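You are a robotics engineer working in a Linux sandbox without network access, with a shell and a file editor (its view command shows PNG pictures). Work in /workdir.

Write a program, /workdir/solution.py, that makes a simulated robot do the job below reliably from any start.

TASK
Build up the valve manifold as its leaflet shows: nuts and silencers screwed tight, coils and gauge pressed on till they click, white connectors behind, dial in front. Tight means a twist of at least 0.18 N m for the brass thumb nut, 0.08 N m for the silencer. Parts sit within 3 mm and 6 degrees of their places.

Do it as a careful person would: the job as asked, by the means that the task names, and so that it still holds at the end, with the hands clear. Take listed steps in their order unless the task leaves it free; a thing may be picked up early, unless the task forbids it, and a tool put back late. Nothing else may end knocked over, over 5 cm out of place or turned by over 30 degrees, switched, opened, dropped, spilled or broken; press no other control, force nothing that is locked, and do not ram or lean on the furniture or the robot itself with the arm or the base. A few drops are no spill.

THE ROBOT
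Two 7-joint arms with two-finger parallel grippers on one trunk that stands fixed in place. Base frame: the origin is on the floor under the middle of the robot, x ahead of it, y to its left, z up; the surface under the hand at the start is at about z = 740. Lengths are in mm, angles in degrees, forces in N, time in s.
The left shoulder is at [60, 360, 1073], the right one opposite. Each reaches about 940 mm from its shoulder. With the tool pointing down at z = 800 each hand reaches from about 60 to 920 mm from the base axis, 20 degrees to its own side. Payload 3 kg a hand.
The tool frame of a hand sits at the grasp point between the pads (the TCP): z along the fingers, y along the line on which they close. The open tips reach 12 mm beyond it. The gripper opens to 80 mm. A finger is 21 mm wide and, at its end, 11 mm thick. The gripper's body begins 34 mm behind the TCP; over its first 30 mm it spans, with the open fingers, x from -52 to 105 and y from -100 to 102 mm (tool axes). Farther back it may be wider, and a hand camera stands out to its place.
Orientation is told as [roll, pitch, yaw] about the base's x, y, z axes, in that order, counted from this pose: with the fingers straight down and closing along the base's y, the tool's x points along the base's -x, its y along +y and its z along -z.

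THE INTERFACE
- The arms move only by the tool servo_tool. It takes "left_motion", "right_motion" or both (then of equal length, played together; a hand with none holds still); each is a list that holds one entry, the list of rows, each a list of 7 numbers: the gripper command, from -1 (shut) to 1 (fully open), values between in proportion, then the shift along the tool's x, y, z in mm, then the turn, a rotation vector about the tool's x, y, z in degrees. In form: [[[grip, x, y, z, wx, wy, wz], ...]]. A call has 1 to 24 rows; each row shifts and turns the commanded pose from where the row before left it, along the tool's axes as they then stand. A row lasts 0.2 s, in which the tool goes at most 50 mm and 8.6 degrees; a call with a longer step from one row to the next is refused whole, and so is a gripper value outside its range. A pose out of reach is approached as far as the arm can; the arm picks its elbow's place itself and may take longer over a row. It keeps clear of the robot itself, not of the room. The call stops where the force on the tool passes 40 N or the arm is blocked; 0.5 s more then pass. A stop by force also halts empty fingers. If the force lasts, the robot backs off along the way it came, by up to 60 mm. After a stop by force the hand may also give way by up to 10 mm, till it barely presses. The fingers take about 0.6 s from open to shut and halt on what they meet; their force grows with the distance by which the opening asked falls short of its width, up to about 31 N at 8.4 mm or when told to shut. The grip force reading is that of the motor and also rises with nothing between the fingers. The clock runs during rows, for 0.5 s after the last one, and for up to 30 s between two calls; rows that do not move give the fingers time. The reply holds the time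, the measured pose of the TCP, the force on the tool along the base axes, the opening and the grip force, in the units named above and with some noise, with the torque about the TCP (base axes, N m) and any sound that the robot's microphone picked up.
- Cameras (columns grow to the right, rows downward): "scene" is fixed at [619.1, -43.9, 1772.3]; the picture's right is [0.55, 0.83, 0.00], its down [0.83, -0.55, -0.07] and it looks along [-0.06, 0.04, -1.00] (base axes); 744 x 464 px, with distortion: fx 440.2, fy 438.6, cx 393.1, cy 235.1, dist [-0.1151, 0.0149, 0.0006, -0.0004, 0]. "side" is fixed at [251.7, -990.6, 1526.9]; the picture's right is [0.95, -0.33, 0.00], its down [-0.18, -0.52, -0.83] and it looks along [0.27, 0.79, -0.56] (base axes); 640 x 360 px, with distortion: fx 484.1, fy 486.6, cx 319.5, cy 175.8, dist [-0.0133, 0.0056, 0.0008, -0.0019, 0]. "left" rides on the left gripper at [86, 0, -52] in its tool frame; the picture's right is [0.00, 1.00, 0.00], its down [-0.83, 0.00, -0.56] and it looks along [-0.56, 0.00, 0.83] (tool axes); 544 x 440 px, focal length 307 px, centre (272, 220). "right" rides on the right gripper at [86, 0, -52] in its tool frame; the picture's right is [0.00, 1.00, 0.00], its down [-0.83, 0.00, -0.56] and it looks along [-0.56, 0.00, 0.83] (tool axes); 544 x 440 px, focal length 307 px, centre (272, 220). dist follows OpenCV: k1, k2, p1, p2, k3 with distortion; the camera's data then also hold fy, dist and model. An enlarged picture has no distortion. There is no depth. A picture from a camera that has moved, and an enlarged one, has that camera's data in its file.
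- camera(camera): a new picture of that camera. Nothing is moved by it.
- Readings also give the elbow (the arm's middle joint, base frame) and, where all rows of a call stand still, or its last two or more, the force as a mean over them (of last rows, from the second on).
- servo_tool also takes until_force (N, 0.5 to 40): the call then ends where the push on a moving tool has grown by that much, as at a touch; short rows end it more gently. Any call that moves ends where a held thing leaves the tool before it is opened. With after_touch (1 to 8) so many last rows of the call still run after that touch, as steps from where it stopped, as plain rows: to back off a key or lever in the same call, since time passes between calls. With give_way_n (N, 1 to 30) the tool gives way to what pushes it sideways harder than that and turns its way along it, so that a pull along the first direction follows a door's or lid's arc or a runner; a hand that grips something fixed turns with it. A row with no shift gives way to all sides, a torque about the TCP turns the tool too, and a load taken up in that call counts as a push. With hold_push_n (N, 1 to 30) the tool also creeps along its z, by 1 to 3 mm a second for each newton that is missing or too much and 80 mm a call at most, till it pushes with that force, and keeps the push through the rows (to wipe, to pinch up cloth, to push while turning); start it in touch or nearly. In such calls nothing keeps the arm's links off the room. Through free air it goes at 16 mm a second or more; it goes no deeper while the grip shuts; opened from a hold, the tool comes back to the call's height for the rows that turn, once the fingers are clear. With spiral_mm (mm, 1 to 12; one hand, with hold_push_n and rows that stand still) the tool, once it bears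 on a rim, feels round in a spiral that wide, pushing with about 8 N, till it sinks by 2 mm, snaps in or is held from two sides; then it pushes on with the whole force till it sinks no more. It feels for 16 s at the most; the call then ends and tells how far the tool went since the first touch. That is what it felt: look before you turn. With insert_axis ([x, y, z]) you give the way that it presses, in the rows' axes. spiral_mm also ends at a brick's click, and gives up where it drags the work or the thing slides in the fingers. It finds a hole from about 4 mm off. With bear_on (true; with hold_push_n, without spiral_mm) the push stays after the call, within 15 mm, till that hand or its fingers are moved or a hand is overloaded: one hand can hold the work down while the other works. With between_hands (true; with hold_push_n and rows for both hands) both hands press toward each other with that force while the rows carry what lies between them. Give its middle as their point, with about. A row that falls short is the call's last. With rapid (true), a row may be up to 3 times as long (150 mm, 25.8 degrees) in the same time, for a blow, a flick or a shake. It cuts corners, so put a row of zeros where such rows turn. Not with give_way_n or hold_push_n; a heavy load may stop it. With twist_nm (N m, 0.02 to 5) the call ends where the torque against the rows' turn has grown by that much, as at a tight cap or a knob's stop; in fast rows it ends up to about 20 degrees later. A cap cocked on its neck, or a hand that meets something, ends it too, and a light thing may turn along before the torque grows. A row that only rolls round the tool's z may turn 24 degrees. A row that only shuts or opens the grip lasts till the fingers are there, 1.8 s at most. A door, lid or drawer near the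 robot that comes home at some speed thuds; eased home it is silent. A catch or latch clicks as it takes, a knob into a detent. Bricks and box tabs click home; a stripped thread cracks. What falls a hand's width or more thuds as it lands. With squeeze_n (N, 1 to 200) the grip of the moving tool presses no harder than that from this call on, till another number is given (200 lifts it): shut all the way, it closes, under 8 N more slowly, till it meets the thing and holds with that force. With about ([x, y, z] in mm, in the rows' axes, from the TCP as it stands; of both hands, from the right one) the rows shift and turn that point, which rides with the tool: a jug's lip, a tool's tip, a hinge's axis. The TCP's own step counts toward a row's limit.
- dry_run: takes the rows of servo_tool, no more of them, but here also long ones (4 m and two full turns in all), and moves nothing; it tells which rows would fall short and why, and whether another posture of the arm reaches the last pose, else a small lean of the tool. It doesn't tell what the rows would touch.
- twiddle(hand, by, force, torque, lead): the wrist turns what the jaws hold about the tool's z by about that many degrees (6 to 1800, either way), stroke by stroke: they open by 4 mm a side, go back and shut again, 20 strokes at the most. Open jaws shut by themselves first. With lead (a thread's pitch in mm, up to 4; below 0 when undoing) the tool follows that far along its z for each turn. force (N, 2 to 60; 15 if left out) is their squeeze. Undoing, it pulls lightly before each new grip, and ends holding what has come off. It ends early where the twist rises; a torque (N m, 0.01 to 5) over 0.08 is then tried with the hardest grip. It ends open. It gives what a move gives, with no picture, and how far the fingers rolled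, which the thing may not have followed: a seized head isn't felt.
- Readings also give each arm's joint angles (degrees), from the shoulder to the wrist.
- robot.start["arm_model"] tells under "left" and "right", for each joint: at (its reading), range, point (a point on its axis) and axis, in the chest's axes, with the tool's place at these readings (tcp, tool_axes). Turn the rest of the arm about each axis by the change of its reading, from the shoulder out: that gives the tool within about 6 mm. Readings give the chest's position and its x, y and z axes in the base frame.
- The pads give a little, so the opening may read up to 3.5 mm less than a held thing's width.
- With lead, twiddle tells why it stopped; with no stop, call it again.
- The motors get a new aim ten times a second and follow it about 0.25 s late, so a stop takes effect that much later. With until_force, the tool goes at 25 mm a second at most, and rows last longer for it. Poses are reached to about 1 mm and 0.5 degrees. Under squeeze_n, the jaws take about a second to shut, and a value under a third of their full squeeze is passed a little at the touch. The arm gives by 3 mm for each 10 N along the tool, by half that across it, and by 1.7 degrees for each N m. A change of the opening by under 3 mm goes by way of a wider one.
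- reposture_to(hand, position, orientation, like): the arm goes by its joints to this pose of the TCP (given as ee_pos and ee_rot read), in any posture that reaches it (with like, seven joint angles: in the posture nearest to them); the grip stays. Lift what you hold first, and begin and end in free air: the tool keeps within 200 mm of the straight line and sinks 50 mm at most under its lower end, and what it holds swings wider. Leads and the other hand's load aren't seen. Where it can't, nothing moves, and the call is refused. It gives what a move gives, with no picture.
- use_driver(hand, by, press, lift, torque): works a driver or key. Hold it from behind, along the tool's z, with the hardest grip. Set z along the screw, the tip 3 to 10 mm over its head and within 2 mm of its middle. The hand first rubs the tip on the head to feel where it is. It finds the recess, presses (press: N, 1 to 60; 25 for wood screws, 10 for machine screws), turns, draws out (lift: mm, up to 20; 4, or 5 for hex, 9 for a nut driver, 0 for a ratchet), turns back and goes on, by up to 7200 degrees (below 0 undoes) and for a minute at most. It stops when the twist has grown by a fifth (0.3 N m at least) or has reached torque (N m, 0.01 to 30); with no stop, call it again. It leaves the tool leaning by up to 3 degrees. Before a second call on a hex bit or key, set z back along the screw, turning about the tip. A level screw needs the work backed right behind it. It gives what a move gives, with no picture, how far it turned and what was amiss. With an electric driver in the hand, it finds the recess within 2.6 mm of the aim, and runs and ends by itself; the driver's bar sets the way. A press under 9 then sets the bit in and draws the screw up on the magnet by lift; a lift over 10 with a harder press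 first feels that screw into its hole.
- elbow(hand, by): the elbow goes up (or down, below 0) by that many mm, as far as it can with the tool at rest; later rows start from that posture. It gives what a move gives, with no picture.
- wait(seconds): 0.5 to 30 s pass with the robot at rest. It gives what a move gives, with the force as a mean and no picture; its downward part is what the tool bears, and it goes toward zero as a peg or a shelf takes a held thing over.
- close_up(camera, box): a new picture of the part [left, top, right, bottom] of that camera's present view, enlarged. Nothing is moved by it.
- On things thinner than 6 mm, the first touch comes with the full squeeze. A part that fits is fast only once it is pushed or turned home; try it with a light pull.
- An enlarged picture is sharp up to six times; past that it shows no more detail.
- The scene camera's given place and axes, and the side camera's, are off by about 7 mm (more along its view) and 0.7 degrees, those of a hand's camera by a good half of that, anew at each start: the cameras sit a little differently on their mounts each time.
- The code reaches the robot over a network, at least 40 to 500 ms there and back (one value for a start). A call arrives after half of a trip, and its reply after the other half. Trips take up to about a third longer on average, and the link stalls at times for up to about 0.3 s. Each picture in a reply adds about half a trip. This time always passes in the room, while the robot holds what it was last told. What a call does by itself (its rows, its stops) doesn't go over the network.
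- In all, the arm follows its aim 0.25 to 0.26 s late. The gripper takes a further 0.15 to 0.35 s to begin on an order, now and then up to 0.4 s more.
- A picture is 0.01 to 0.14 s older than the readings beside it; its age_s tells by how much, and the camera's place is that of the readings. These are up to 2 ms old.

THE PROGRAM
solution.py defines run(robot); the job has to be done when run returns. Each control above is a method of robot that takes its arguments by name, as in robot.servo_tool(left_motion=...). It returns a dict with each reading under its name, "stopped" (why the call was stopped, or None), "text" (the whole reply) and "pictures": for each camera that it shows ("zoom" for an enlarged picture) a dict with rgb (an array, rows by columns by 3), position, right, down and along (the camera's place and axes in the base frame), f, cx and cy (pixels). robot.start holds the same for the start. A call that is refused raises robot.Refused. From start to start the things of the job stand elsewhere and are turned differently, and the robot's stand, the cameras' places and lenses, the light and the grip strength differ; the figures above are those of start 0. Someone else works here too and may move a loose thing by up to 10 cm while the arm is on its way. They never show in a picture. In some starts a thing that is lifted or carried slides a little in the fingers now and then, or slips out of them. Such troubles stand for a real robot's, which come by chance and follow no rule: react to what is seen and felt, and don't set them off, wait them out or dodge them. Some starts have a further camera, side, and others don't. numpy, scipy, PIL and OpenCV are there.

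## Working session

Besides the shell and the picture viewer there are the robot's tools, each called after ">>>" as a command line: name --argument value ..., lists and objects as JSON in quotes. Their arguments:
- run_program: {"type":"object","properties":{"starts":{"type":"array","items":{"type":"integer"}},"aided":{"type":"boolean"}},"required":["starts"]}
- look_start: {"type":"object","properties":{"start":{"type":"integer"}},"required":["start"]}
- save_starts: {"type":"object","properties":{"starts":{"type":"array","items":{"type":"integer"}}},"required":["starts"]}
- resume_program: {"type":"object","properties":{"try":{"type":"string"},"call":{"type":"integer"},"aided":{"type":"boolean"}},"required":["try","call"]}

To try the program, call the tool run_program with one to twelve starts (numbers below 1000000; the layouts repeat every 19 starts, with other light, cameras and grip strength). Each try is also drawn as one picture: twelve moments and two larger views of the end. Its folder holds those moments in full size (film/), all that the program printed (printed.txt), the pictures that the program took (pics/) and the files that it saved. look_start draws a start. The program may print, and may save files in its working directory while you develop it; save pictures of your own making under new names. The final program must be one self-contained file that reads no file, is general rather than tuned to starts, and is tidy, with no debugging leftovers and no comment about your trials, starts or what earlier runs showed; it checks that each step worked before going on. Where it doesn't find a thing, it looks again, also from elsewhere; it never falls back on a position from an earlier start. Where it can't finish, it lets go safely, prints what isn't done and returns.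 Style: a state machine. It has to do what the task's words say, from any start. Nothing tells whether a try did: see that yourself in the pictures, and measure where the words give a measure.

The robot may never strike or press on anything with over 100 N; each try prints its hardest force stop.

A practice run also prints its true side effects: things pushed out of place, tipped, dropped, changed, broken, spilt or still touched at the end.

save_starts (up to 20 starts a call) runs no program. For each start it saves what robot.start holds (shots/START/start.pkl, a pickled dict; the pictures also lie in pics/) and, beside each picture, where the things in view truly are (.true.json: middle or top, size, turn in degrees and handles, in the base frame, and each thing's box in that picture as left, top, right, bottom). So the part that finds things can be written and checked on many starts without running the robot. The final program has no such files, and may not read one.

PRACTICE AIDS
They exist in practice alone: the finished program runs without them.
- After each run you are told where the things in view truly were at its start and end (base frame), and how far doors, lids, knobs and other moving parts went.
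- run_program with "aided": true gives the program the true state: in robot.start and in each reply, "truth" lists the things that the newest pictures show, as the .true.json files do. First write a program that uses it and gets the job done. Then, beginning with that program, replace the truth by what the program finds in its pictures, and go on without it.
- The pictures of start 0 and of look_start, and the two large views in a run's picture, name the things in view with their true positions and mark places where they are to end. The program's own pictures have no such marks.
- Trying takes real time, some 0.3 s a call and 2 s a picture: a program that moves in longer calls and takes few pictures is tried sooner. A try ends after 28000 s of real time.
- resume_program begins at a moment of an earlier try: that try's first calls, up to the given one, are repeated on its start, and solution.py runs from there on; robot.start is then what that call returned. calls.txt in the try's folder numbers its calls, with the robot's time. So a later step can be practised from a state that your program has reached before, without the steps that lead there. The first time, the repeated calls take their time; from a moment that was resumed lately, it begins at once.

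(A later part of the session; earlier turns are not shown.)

```bash
cd /workdir; cat src/30_view.py src/32_colour.py src/35_calib.py src/40_fit.py
```

```text
# ---------------------------------------------------------------- pictures

CAMERA_IN_TOOL = np.array([[0, -0.8264, -0.5631, 86], [1, 0, 0, 0],
                           [0, -0.5631, 0.8264, -52], [0, 0, 0, 1]])
WIDTH, HEIGHT, FOCAL = 544, 440, 307


class Lens:
    """What is learnt about a hand's camera: its true mount and its colour cast."""

    def __init__(self):
        self.mount = CAMERA_IN_TOOL.copy()
        self.gain = np.ones(3, np.float32)


class View:
    """A picture of a hand's camera with the pose and the opening that the hand had."""

    def __init__(self, picture, lens, position, opening):
        axes = np.stack([picture[name] for name in ("right", "down", "along")], axis=1)
        self.tool = shift(*position)
        self.tool[:3, :3] = Rotation.from_matrix(axes @ CAMERA_IN_TOOL[:3, :3].T).as_matrix()
        self.lens, self.opening = lens, opening
        self.rgb = np.asarray(picture["rgb"], np.uint8)
        self.focal = picture["f"]
        self.centre = vec(picture["cx"], picture["cy"]) - 0.5
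        self.maps = {}

    @property
    def camera(self):
        return self.tool @ self.lens.mount

    def project(self, points):
        local = apply(inverse(self.camera), points)
        return self.centre + self.focal * local[..., :2] / np.maximum(local[..., 2:], 1.0)

    def rays(self, pixels):
        flat = (np.asarray(pixels, float) - self.centre) / self.focal
        return np.concatenate([flat, np.ones_like(flat[..., :1])], -1) @ self.camera[:3, :3].T

    def onto(self, pixels, height):
        """Where the rays of these pixels meet a level plane."""
        eye, rays = self.camera[:3, 3], self.rays(pixels)
        return eye + rays * ((height - eye[2]) / np.minimum(rays[..., 2:], -1e-3))

    def scale(self, points):
        """Pixels per mm at these points."""
        return self.focal / np.maximum(apply(inverse(self.camera), points)[..., 2], 1.0)

    def covers(self, pixels, margin=2):
        size = vec(self.rgb.shape[1], self.rgb.shape[0]) - 1
        return np.all((pixels >= margin) & (pixels <= size - margin), axis=-1)

    def grey(self):
        return cv2.cvtColor(self.rgb, cv2.COLOR_RGB2GRAY).astype(np.float32)

    def smoothed(self, step=1.0):
        """Colours without the camera's cast, blurred to suit samples that many pixels apart."""
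        sigma = 0.6 if step < 1.5 else 1.0 if step < 3 else 1.8
        if sigma not in self.maps:
            self.maps[sigma] = cv2.GaussianBlur(self.rgb.astype(np.float32), (0, 0), sigma) * (self.lens.gain / 255)
        return self.maps[sigma]


def sample(image, pixels):
    pixels = np.asarray(pixels, np.float32)
    return cv2.remap(image, pixels[..., 0], pixels[..., 1], cv2.INTER_LINEAR,
                     borderMode=cv2.BORDER_REPLICATE)


def plane_grid(xs, ys, z=0.0):
    x, y = np.meshgrid(xs, ys, indexing="ij")
    return np.stack([x, y, np.full(x.shape, z)], axis=-1)


def disc(radius):
    size = 2 * int(round(radius)) + 1
    return cv2.getStructuringElement(cv2.MORPH_ELLIPSE, (size, size))


HUES = {"orange": (13.5, 6.5, 0.45), "red": (3, 6.5, 0.5), "yellow": (48, 8, 0.55), "brass": (43, 11, 0.42),
        "green": (128, 28, 0.25), "blue": (217, 14, 0.45)}


def ramp(values, low, high):
    return np.clip((values - low) / (high - low), 0, 1)


def likeness(colours, name):
    """From 0 to 1, how much each colour looks like the named one."""
    hue, saturation, value = cv2.split(cv2.cvtColor(np.ascontiguousarray(colours, np.float32), cv2.COLOR_RGB2HSV))
    if name in HUES:
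        middle, width, least = HUES[name]
        off = abs((hue - middle + 180) % 360 - 180)
        return ramp(off, 1.4 * width, 0.7 * width) * ramp(saturation, least - 0.12, least + 0.05) * ramp(value, 0.06, 0.14)
    if name == "black":
        return ramp(value, 0.4, 0.26) * ramp(saturation * value, 0.1, 0.05)
    if name == "white":
        return ramp(value, 0.3, 0.55) * ramp(saturation, 0.2, 0.11)
    warmth = (colours[..., 0] - colours[..., 2]) / (value + 0.02)
    return ramp(saturation, 0.45, 0.3) * (0.4 + 0.6 * ramp(warmth, 0.17, 0.08))


def colour_gain(view):
    """The gains that make the open fingers, which are grey, look neutral."""
    fingers = np.concatenate([view.rgb[395:430, 20:60], view.rgb[395:430, -60:-20]]).reshape(-1, 3)
    grey = np.median(fingers, axis=0) / vec(0.97, 1.0, 1.02)
    return (grey.mean() / grey).astype(np.float32)


# ---------------------------------------------------------------- manifold and camera mounts

def dark_spots(view, frame, xs, ys, radius):
    """How much darker than its surroundings each point of the frame's plane looks."""
    step = xs[1] - xs[0]
    pixels = view.project(apply(frame, plane_grid(xs, ys)))
    flat = cv2.GaussianBlur(sample(view.grey(), pixels), (0, 0), 0.6)
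    around = cv2.morphologyEx(flat, cv2.MORPH_CLOSE, disc(radius / step))
    return (1 - flat / np.maximum(around, 20)) * (around > 20) * view.covers(pixels)


def match_manifold(view, frame, reach, yaws):
    """The level pose near the frame that best explains the holes and pins in the view."""
    step = 0.75
    xs = np.arange(-reach[0] - 90, reach[0] + 90, step)
    ys = np.arange(-reach[1] - 190, reach[1] + 190, step)
    small, large = (cv2.GaussianBlur(dark_spots(view, frame, xs, ys, radius), (0, 0), 1.3)
                    for radius in (4.5, 9))
    sight = apply(inverse(frame), view.camera[:3, 3])
    pins = PINS + vec(*(-4 * sight[:2] / sight[2]), 0)
    rows, columns = int(2 * reach[0] / step), int(2 * reach[1] / step)
    best = 0, frame
    for yaw in yaws:
        total = np.zeros((rows, columns), np.float32)
        for spots, points, weight in ((small, PORTS, 1), (small, pins, 0.5), (large, SOCKETS, 1)):
            for x, y, _ in apply(turn(z=yaw), points):
                i, j = int(round((x + 90) / step)), int(round((y + 190) / step))
                total += weight * np.minimum(spots[i:i + rows, j:j + columns], 0.45)
        i, j = np.unravel_index(total.argmax(), total.shape)
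        if total[i, j] > best[0]:
            best = total[i, j], frame @ shift(i * step - reach[0], j * step - reach[1]) @ turn(z=yaw)
    return best


def port_pixels(view, frame):
    """The ports that the view shows clearly: their places on the manifold and their pixels."""
    xs = np.arange(-6, 6.01, 0.2)
    grid = plane_grid(xs, xs)
    radius = np.linalg.norm(grid, axis=-1)
    grey, found = view.grey(), []
    for port in PORTS:
        centre = port.copy()
        for _ in range(4):
            pixels = view.project(apply(frame, centre + grid))
            patch = sample(grey, pixels)
            dark, light = np.median(patch[radius < 1.8]), np.percentile(patch[abs(radius - 4) < 0.5], 35)
            weight = np.clip((light - patch) / max(light - dark, 1) * 2 - 0.5, 0, 1) * (radius < 4)
            centre = centre + (grid * weight[..., None]).sum((0, 1)) / max(weight.sum(), 1)
        is_round = weight[abs(radius - 3.7) < 0.3].mean() < 0.06 and weight[radius < 2].mean() > 0.9
        if is_round and dark < 0.75 * light and view.covers(pixels).all():
            found.append((port, view.project(apply(frame, centre))))
    return found


def adjust(sightings, frame):
    """Fits the manifold's pose and the cameras' mounts to the ports seen.

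    The mounts are updated in place. Returns the pose and the misfit in mm.
    """
    lenses = list({id(view.lens): view.lens for view, _ in sightings}.values())

    def unpack(x):
        for k, lens in enumerate(lenses):
            error = x[4 + 6 * k:10 + 6 * k]
            lens.mount = CAMERA_IN_TOOL @ shift(*error[:3]) @ turn(*error[3:])
        return frame @ shift(*x[:3]) @ turn(z=x[3])

    def misfits(x):
        pose, result = unpack(x), []
        for view, found in sightings:
            points = apply(pose, [port for port, _ in found])
            result.append((view.project(points) - [pixel for _, pixel in found]) / view.scale(points)[:, None])
        return np.concatenate(result).ravel()

    weights = np.concatenate([[0, 0, 0.02, 0]] + [[0.03] * 3 + [0.3] * 3] * len(lenses))
    x = least_squares(lambda x: np.concatenate([misfits(x), weights * x]), np.zeros(len(weights)),
                      loss="soft_l1", f_scale=0.3).x
    return unpack(x), float(np.sqrt(np.mean(misfits(x) ** 2)))


# ---------------------------------------------------------------- fitting shapes to pictures

def finger_solids(opening):
    half = opening / 2
    outlines = ([(-7, half), (11.5, half), (11.5, half + 15), (-7, half + 15)],
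                [(-36, half + 9), (-7, half + 6), (-7, half + 16), (-25, half + 26), (-36, half + 26)])
    return [Solid([(z, sign * y) for z, y in outline][::sign], -10, 10, None, turn(y=-90))
            for outline in outlines for sign in (1, -1)]


def in_sight(view, points, others, grow=1.0):
    """Which points are in the picture, and hidden neither by the fingers nor by other things."""
    eye = view.camera[:3, 3]
    seen = view.covers(view.project(points), 4) & ((points - eye) @ view.camera[:3, 2] > 20)
    if "fingers" not in view.maps:
        view.maps["fingers"] = finger_solids(view.opening)
    middle = points.mean(axis=0)
    spread = np.linalg.norm(points - middle, axis=1).max()
    sight = unit(eye - middle)
    for solids, pose, margin in [(view.maps["fingers"], view.tool, grow)] + [(s.solids, p, -0.6) for s, p in others]:
        back = inverse(pose)
        centres = apply(pose, [solid.centre for solid in solids]) - middle
        aside = np.linalg.norm(np.cross(centres, sight), axis=1)
        for solid, offset in zip(solids, aside):
            if offset < solid.radius + spread + 2:
                seen &= ~solid.hides(apply(back, points), apply(back, eye), margin)
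    return seen


class Edges:
    """The edges that one view shows near those of a shape in a pose."""

    def __init__(self, shape, pose, view, others, reach):
        eye = apply(inverse(pose), view.camera[:3, 3])
        sight = eye - shape.points
        first, second = ((normals * sight).sum(axis=1) > 0 for normals in (shape.first, shape.second))
        chosen = np.flatnonzero((first != second) | (first & second & ~shape.blends))
        for solid in shape.solids:
            chosen = chosen[~solid.hides(shape.points[chosen], eye, -0.3)]
        self.total = len(chosen)
        if len(chosen):
            chosen = chosen[in_sight(view, apply(pose, shape.points[chosen]), others)]
        self.count = len(chosen)
        if not self.count:
            return
        self.index, self.view = chosen, view
        local = shape.points[chosen]
        points = apply(pose, local)
        across = unit(np.cross(shape.tangents[chosen], sight[chosen]))
        across *= np.sign((across * shape.outward[chosen]).sum(axis=1, keepdims=True) + 1e-9)
        self.jacobian = np.c_[across, np.radians(np.cross(local - shape.centre, across))]
        self.pixel = float(1 / view.scale(points).mean())
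        step = max(0.7 * self.pixel, reach / 12)
        span = math.ceil(reach / step) + 3
        offsets = np.arange(-span, span + 1) * step
        lines = local[:, None] + offsets[:, None] * across[:, None]
        along = shape.tangents[chosen][:, None] * np.where(shape.is_hole[chosen], 0.3, 0.6)[:, None, None]
        image = view.smoothed(step / self.pixel)
        colours = np.mean([sample(image, view.project(apply(pose, lines + k * along))) for k in (-1, 0, 1)], axis=0)
        roots = np.sqrt(colours + 0.02)
        change = np.linalg.norm(roots[:, 2:] - roots[:, :-2], axis=-1)
        strength = change / (change + 0.035)
        like = np.zeros(colours.shape[:2], np.float32)
        for colour in set(shape.colours[chosen]):
            rows = shape.colours[chosen] == colour
            like[rows] = likeness(colours[rows], colour)
        self.is_outline = (first != second)[chosen] | shape.is_hole[chosen]
        inside, outside = np.maximum(like[:, :-6], like[:, 1:-5]), np.minimum(like[:, 6:], like[:, 5:-1])
        fits = np.where(self.is_outline[:, None], inside * (1 - 0.5 * outside), np.maximum(inside, outside))
        before, here, after = change[:, 1:-3], change[:, 2:-2], change[:, 3:-1]
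        peaks = strength[:, 2:-2] * (0.15 + 0.85 * fits) * (here > before) * (here >= after)
        places = offsets[3:-3] + step * np.clip(0.5 * (after - before) / (2 * here - before - after + 1e-6), -0.5, 0.5)
        best = np.argsort(-peaks, axis=1)[:, :4]
        self.places, self.peaks = np.take_along_axis(places, best, 1), np.take_along_axis(peaks, best, 1)

    def support(self, tolerance=0.35):
        """For each edge point, how well the picture bears it out, from 0 to 1."""
        width = math.hypot(tolerance, 0.7 * self.pixel)
        return (self.peaks * np.exp(-0.5 * (self.places / width) ** 2)).max(axis=1)


def nudge(shape, pose, change):
    """The pose shifted and turned about the shape's centre, in its own axes."""
    return pose @ shift(*(shape.centre + change[:3])) @ turn(*change[3:]) @ shift(*-shape.centre)


def refine(shape, pose, views, others=(), reach=3.0, stiffness=None):
    """Moves the shape till its edges lie on those of the views.

    stiffness weighs shifts and turns along the base's axes that lead away from the given pose.
    """
    stiffness = np.full(6, 0.01) if stiffness is None else np.asarray(stiffness, float)
    start = pose
    for reach in [r for r in (reach, reach / 2, reach / 4) if r > 1.2] + [1.2, 0.8]:
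        found = [edges for edges in (Edges(shape, pose, view, others, max(reach, 2 / view.scale(pose[:3, 3])))
                                     for view in views) if edges.count]
        if not found:
            break
        jacobian, places, peaks = (np.concatenate([getattr(edges, name) for edges in found])
                                   for name in ("jacobian", "places", "peaks"))
        blur = np.concatenate([np.full(edges.count, 0.7 * edges.pixel) for edges in found])[:, None]
        to_base = np.kron(np.eye(2), pose[:3, :3])
        spring = to_base.T @ np.diag(stiffness) @ to_base
        back = np.r_[apply(inverse(pose) @ start, shape.centre) - shape.centre, rotation_vector(inverse(pose) @ start)]
        change = np.zeros(6)
        for width in np.geomspace(0.6 * reach, 0.2 * reach, 8):
            variance = width ** 2 + blur ** 2
            weights = peaks ** 2 * np.exp(-0.5 * (places - (jacobian @ change)[:, None]) ** 2 / variance)
            weights /= (weights.sum(axis=1, keepdims=True) + 0.08) * variance * 20
            change = np.linalg.solve((jacobian.T * weights.sum(axis=1)) @ jacobian + spring,
                                     jacobian.T @ (weights * places).sum(axis=1) + spring @ back)
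        pose = nudge(shape, pose, change)
    return pose


def agreement(shape, pose, views, others=()):
    """How well the views bear out the shape in this pose, and what share of it they show."""
    found = [Edges(shape, pose, view, others, max(1.2, 2.5 / view.scale(pose[:3, 3]))) for view in views]
    found = [edges for edges in found if edges.count > 0.2 * edges.total]
    if not found:
        return 0.0, 0.0
    support = np.concatenate([edges.support() for edges in found])
    weights = np.concatenate([np.where(edges.is_outline, 1, 0.5) / edges.pixel for edges in found])
    return float(support @ weights / weights.sum()), max(edges.count / edges.total for edges in found)
```

```bash
cd /workdir; cat src/45_scene.py src/60_hand.py src/65_plan.py
```

```text
# ---------------------------------------------------------------- what is known about the bench

class Part:
    def __init__(self, kind, pose):
        self.kind, self.pose, self.shape = kind, pose, SHAPES[kind]
        self.seat = None
        self.failures = 0

    @property
    def centre(self):
        return apply(self.pose, self.shape.centre)


class Scene:
    """The fixed things and the parts, where they were last seen."""

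    def __init__(self, manifold):
        self.manifold = manifold
        self.rack = self.leaflet = None
        self.parts = []

    def things(self, *without):
        fixed = [(MANIFOLD, self.manifold)] + ([] if self.rack is None else [(RACK, self.rack)])
        return fixed + [(part.shape, part.pose) for part in self.parts if part not in without]

    def cloud(self, centre, *without):
        """Points on all the things that a hand at this place could meet."""
        points = np.concatenate([apply(pose, shape.skin) for shape, pose in self.things(*without)])
        away = np.linalg.norm(points - centre, axis=1)
        return points[away < np.where(points[:, 2] > TABLE_Z + 12, 170, 110)]

    def gaps(self, points, *without):
        """How far each point is from the nearest thing, as far as that is under 10 mm."""
        middle = points.mean(axis=0)
        spread = np.linalg.norm(points - middle, axis=1).max()
        gaps = [LEAFLET.gap(apply(inverse(self.leaflet), points))]
        for shape, pose in self.things(*without):
            local, centre = apply(inverse(pose), points), apply(inverse(pose), middle)
            gaps += [solid.gap(local) for solid in shape.solids if solid.gap(centre) < spread + 10]
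        return np.min(gaps, axis=0)

    def leaflet_gap(self, points):
        return LEAFLET.gap(apply(inverse(self.leaflet), points)).min()


# ---------------------------------------------------------------- hands

class Hand:
    """One arm with its gripper and camera."""

    def __init__(self, robot, side):
        self.robot, self.side = robot, side
        self.outward = 1 if side == "left" else -1
        self.shoulder = (np.array(robot.start["chest position"])
                         + robot.start["arm_model"][side]["point"][0])
        self.lens = Lens()
        self.read(robot.start)
        self.aim = self.pose.copy()
        self.grip = 80.0

    def read(self, reply):
        self.pose = shift(*reply[self.side + "_ee_pos"])
        angles = Rotation.from_euler("xyz", reply[self.side + "_ee_rot"], degrees=True)
        self.pose[:3, :3] = angles.as_matrix() @ DOWN[:3, :3]
        self.opening = reply[self.side + "_gripper_width"]
        self.squeeze = reply[self.side + "_gripper_force"]
        self.force = np.array(reply[self.side + "_ft_force"])
        self.torque = np.array(reply[self.side + "_wrist_torque"])
        self.stopped, self.text = reply.get("stopped"), reply["text"]

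    def lean_and_roll(self, pose):
        """An orientation as a lean from straight down and a yaw within the wrist's range."""
        lean = swing(-UP, pose[:3, 2])
        yaw = heading(-(turn(*-lean) @ pose)[:3, 0])
        middle = heading(pose[:3, 3] - self.shoulder) - 45 * self.outward
        return lean, (yaw - middle + 180) % 360 - 180 + middle, middle

    def reaches(self, pose):
        _, yaw, middle = self.lean_and_roll(pose)
        wrist = apply(inverse(pose @ shift(z=-210)), self.shoulder)
        stretch = math.hypot(math.hypot(wrist[0], wrist[1]) - 88, wrist[2])
        return stretch < 708 and abs(yaw - middle) < 152

    def rows(self, poses, step, angle=7.5, ease=False):
        """The rows that lead through these poses; with ease, the last ones grow shorter."""
        result, last = [], self.aim
        for pose in poses:
            (lean0, yaw0, _), (lean1, yaw1, _) = self.lean_and_roll(last), self.lean_and_roll(pose)
            start, way = last[:3, 3], pose[:3, 3] - last[:3, 3]
            count = math.ceil(max(np.linalg.norm(way) / step, 0.5,
                                  (np.linalg.norm(lean1 - lean0) + abs(yaw1 - yaw0)) / angle))
            shares = np.arange(1, count + 1.0)
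            if ease and pose is poses[-1]:
                shares = np.r_[shares[:-1], count - vec(0.45, 0.15, 0.03, 0)]
            for share in shares / count:
                now = placed(turn(*(lean0 + share * (lean1 - lean0))) @ tool_down(yaw0 + share * (yaw1 - yaw0)),
                             start + share * way)
                change = inverse(last) @ now
                result.append([self.grip / 40 - 1, *change[:3, 3], *rotation_vector(change)])
                last = now
        return [[float(value) for value in row] for row in result]

    def still(self, count):
        return [[float(self.grip / 40 - 1)] + [0.0] * 6] * count

    def play(self, rows, **options):
        for first in range(0, len(rows), 24):
            self.read(self.robot.servo_tool(**{self.side + "_motion": [rows[first:first + 24]]}, **options))
            if self.stopped:
                self.aim = self.pose.copy()
                return

    def can_follow(self, poses):
        rows = self.rows(poses, 250, 70)
        if len(rows) > 24:
            return False
        return "short" not in self.robot.dry_run(**{self.side + "_motion": [rows]})["text"]

    def move(self, *poses, grip=None, step=40.0):
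        """Goes through these poses in free air and comes to rest at the last."""
        self.grip = self.grip if grip is None else grip
        goal = poses[-1]
        self.play(self.rows(poses, step, ease=True) + self.still(1))
        if not self.stopped:
            self.settle(goal, 1.6, 2)
        if self.stopped or distance(self.pose, goal) > 5 or twist(self.pose, goal) > 3:
            raise Trouble(f"the {self.side} hand did not get to {goal[:3, 3].round()}")

    def settle(self, goal, tolerance=0.5, tries=3):
        """Takes out what is left between the hand and a pose close by."""
        for _ in range(tries):
            if self.stopped or max(distance(self.pose, goal), 1.5 * twist(self.pose, goal)) < tolerance:
                break
            error = inverse(self.pose) @ goal
            self.aim = goal @ inverse(shift(*0.75 * error[:3, 3]) @ turn(*0.75 * rotation_vector(error)))
            self.play(self.rows([goal], 4) + self.still(1), until_force=8)
        if not self.stopped:
            self.aim = goal

    def feel(self, goal, force, step=1.0):
        """Creeps toward a pose; tells whether the hand met something on the way."""
        self.play(self.rows([goal], step) + self.still(1), until_force=force)
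        if not self.stopped:
            self.aim = goal
        return bool(self.stopped)

    def set_grip(self, opening, **options):
        self.grip = float(np.clip(opening, 0, 80))
        self.play(self.still(3), **options)

    def look(self, point=None, span=None):
        """A picture; with a point, enlarged so that it shows span mm around it."""
        if point is None:
            picture = self.robot.camera(camera=self.side)["pictures"][self.side]
        else:
            local = apply(inverse(self.pose @ self.lens.mount), point)
            size = vec(WIDTH, HEIGHT)
            box = size * np.clip(span * FOCAL / local[2] / HEIGHT, 1 / 6, 1)
            corner = np.clip(size / 2 + FOCAL * local[:2] / local[2] - box / 2, 0, size - box)
            edges = [int(value) for value in (*corner, *(corner + box))]
            picture = self.robot.close_up(camera=self.side, box=edges)["pictures"]["zoom"]
        return View(picture, self.lens, self.pose[:3, 3], self.opening)

    def facing(self, point, away, orientation):
        """The pose in which the camera has the point in its middle, that far away."""
        camera = orientation @ self.lens.mount
        return placed(orientation, point - away * camera[:3, 2] - camera[:3, 3])


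# ---------------------------------------------------------------- choosing grasps

TIP = 12.0
PAD_HALF = 10.5
BODY_BOXES = np.array([[(-30, 30), (-102, 102), (-110, -33)], [(-52, -28), (-16, 16), (-82, -44)],
                       [(70, 108), (-16, 16), (-85, -47)], [(30, 75), (-8, 8), (-112, -66)],
                       [(-72, 72), (-72, 72), (-150, -112)], [(-50, 50), (-50, 50), (-300, -105)]], float)
BODY_BALLS, BALL_RADIUS = np.array([(0, -55, -72.0), (0, 55, -79.5)]), 50.0
BODY_POINTS = np.concatenate([box(*sides).skin(25) for sides in BODY_BOXES])
PAD_POINTS = plane_grid(np.linspace(-9.6, 9.6, 13), np.arange(-2.75, TIP, 0.5)).reshape(-1, 3)[:, [0, 2, 1]]


def finger_points(opening):
    half = opening / 2
    return np.array([(x, sign * y, z) for x in (-PAD_HALF, PAD_HALF) for sign in (-1, 1)
                     for y, z in ((half, TIP), (half + 11, TIP), (half + 21.5, -3))])


def body_gap(hand, local):
    """How far points, given in the tool's axes, stay from the hand's body as it comes along its z."""
    local = local[local[:, 2] < -5]
    if not len(local):
        return 20.0
    aside = abs(local[:, None, :2] - BODY_BOXES[:, :2].mean(axis=2)) - np.ptp(BODY_BOXES[:, :2], axis=2) / 2
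    boxes = np.maximum(aside.max(axis=2), local[:, 2:] - BODY_BOXES[:, 2, 1])
    offsets = local[:, None] - BODY_BALLS * (1, hand.outward, 1)
    offsets[..., 2] = np.maximum(offsets[..., 2], 0)
    return min(boxes.min(), np.linalg.norm(offsets, axis=2).min() - BALL_RADIUS)


def finger_gap(local, width, opening):
    """The same for the room that the fingers need to shut on that width; their tips may just touch."""
    x, y, z = abs(local[:, 0]), abs(local[:, 1]), local[:, 2]
    inside = np.maximum(x - PAD_HALF, width / 2 - y)
    tips = np.maximum(y - opening / 2 - 11, z - TIP + 1.2)
    links = np.maximum(y - opening / 2 - 21.5, z + 3)
    return np.maximum(inside, np.minimum(tips, links)).min(initial=20.0)


def hand_cost(scene, hand, pose, cloud, width, opening):
    """How awkward a pose is for a hand; infinite where it doesn't reach or would touch something."""
    if not hand.reaches(pose):
        return math.inf
    body, fingers = apply(pose, BODY_POINTS), apply(pose, finger_points(opening))
    balls = apply(pose, BODY_BALLS * (1, hand.outward, 1))
    room = min(body[:, 2].min() - TABLE_Z, balls[:, 2].min() - BALL_RADIUS - TABLE_Z,
               scene.leaflet_gap(body) - 3, scene.leaflet_gap(balls) - BALL_RADIUS - 3,
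               scene.leaflet_gap(fingers) + 1)
    if room < 2 or fingers[:, 2].min() < TABLE_Z - 0.6:
        return math.inf
    local = apply(inverse(pose), cloud)
    tight = finger_gap(local, width, opening)
    room = min(room, body_gap(hand, local)) if tight > 0.6 else 0
    if room < 1:
        return math.inf
    _, yaw, middle = hand.lean_and_roll(pose)
    low = body[body[:, 2] < TABLE_Z + 125]
    trespass = abs(apply(inverse(scene.manifold), low)[:, 1]).max(initial=0) - 340
    across = -hand.outward * pose[1, 3]
    return (1.5 * ramp(tight, 3, 0.6) + 1.5 * ramp(room, 8, 1) + (lean_of(pose) / 25) ** 2
            + 0.5 * (abs(yaw - middle - 45 * hand.outward) / 120) ** 2
            + 3 * ramp(trespass, 0, 100) + ramp(across, 0, 400))


def lean_of(pose):
    return angle_between(pose[:3, 2], -UP)


class Grasp:
    """The tool's pose in a part's frame, with the part's width there."""

    def __init__(self, pose, width, play, cost):
        self.pose, self.width, self.opening, self.cost = pose, width, width + 2 * play, cost


# For each way to shut on a part: its heading in the part's frame, the width there,
# the points to aim at, and how far the fingertips may pass them.
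BODY_HOLDS = [(0, 20, [(x, 0, 12) for x in (-4, 0, -10, 6, -17, 14)], (0, -3.5, 5, 9.5)),
              (90, 56, [(0, y, 12) for y in (0, -5, 5)], (0, -3.5, 5, 9.5))]
HOLDS = {
    "gasket": [(0, 20, [(x, 0, 1) for x in (0, 6, 12, 18, 23)], (1, 2.5, 4.5)),
               (90, 56, [(0, y, 1) for y in (0, 5, 9)], (1, 2.5, 4.5))],
    "blue valve": BODY_HOLDS, "yellow valve": BODY_HOLDS, "red valve": BODY_HOLDS, "block": BODY_HOLDS,
    "bar": [(90, 18, [(0, y, 4) for y in (0, 6, 12, 20, 30, 45, 60, 75, 88)], (3, 1))],
    "nut": [(0, 25.4, [(0, 0, 10)], (7.5, 4))],
    "coil": [(0, 22, [(x, 0, 12) for x in (0, -4, 4)], (0, -3.5, 5, 9.5)), (90, 30, [(4, 0, 12)], (1, -2, 6))],
    "silencer": [(0, 21.4, [(0, 0, z) for z in (22, 16)], (6, 1, 10))],
    "gauge": [(90, 20, [(0, 0, 30)], (4, -2, -8)), (0, 40, [(x, 0, 30) for x in (0, 3, -3, 6, -6)], (8, 4))],
}
HALF_TURNS = [np.eye(4), turn(z=180)]
ALL_TURNS = [turn(z=angle) for angle in range(0, 360, 15)]


def twins(kind):
    """The turns about its own z that leave a part as it was."""
    if kind in ("nut", "silencer"):
        return ALL_TURNS
    return HALF_TURNS if kind in ("gasket", "block", "bar") else HALF_TURNS[:1]


@functools.cache
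def grasps(kind):
    """All the grasps whose pads get a fair hold of the part."""
    shape, found = SHAPES[kind], []
    for closing, width, points, depths in HOLDS[kind]:
        family = []
        for point, depth, pitch in itertools.product(points, depths, np.arange(-180, 180, 7.5)):
            slant = math.radians((pitch + 45) % 90 - 45)
            ahead = (depth - PAD_HALF * abs(math.sin(slant))) / math.cos(slant) - TIP
            pose = shift(*point) @ tool_down(closing, pitch) @ shift(z=ahead)
            touched = [shape.gap(apply(pose, PAD_POINTS + (0, sign * (width / 2 - 0.7), 0))) < 0 for sign in (-1, 1)]
            pressed = PAD_POINTS[touched[0] & touched[1]]
            if len(pressed) > 3:
                lever = np.linalg.norm((apply(pose, pressed.mean(axis=0)) - shape.centre)[:2])
                family.append((pose, len(pressed), lever))
        most = np.percentile([count for _, count, _ in family], 80)
        for pose, count, lever in family:
            cost = 4 * max(1 - count / most, 0) ** 2 + min((lever / 18) ** 2, lever / 9) + 0.6 * (width > 29)
            for flip in HALF_TURNS if count > 0.1 * most else ():
                found += [Grasp(pose @ flip, width, play, cost + extra) for play, extra in ((5, 0), (2, 1))]
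    return found


def way_out_of(scene, part):
    """The shortest sideways step after which the part can be lifted straight up, or None."""
    skin = apply(part.pose, part.shape.skin)
    skin = skin[scene.gaps(skin, part) > -0.7]
    steps = [vec(0, 0, 0)]
    if part.kind not in ("gauge", "silencer") or lean_of(part.pose @ DOWN) > 20:
        steps += [apply(turn(z=angle), (length, 0, 1.5)) for length in (6, 12) for angle in range(0, 360, 45)]
    for step in steps:
        stops = [step / 2, step] + [step + UP * height for height in (2, 4, 7, 11, 16, 22, 30, 40)]
        if all(scene.gaps(skin + stop, part).min() > -0.8 for stop in stops):
            return step
    return None


class Plan:
    """Which hand takes a part how, and in which pose the part is to end."""

    def __init__(self, hand, part, grasp, start, target, way_out, cost):
        self.hand, self.part, self.grasp, self.cost = hand, part, grasp, cost
        self.start, self.target, self.way_out = start, target, way_out

    @property
    def pick(self):
        return self.start @ self.grasp.pose


def best_plan(scene, hands, part, targets, drop=0.0, limit=30.0, shunned=()):
    """The least awkward way to bring the part to one of the targets, or None.

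    drop is the height over its target from which the part may be let go.
    """
    way_out = way_out_of(scene, part)
    if way_out is None:
        return None
    near = scene.cloud(part.centre, part)
    own = apply(part.pose, part.shape.skin)
    ends = [(target, scene.cloud(target[:3, 3], part)) for target in targets]
    ranked = []
    for grasp in grasps(part.kind):
        first = min(lean_of(part.pose @ twin @ grasp.pose) for twin in twins(part.kind)[::max(1, len(twins(part.kind)) // 8)])
        second = min(lean_of(target @ grasp.pose) for target in targets)
        if max(first, second) < 56:
            ranked.append((grasp.cost + (first / 25) ** 2 + (second / 25) ** 2, (second / 25) ** 2, grasp))
    best = None
    for bound, end_bound, grasp in sorted(ranked, key=lambda entry: entry[0]):
        if bound > limit:
            break
        for hand in hands:
            picks = []
            for twin in twins(part.kind):
                pose = part.pose @ twin @ grasp.pose
                if lean_of(pose) < 56 and body_gap(hand, apply(inverse(pose), own)) > 1:
                    cost = hand_cost(scene, hand, pose, near, grasp.width, grasp.opening)
                    cost += sum(4 * ramp(twist(pose, other), 30, 10) * ramp(distance(pose, other), 15, 5) for other in shunned)
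                    picks.append((cost, part.pose @ twin))
            cost, start = min(picks, key=lambda entry: entry[0], default=(math.inf, None))
            if grasp.cost + cost + end_bound > limit:
                continue
            lifted = shift(*(way_out + 15 * UP)) @ start @ grasp.pose
            if hand_cost(scene, hand, lifted, near, grasp.width, grasp.width) == math.inf:
                continue
            for (target, cloud), twin in itertools.product(ends, twins(part.kind)):
                pose = shift(z=drop) @ target @ twin @ grasp.pose
                total = grasp.cost + cost + hand_cost(scene, hand, pose, cloud, grasp.width, grasp.width + 3)
                if total < limit:
                    best, limit = Plan(hand, part, grasp, start, target @ twin, way_out, total), total
    return best
```

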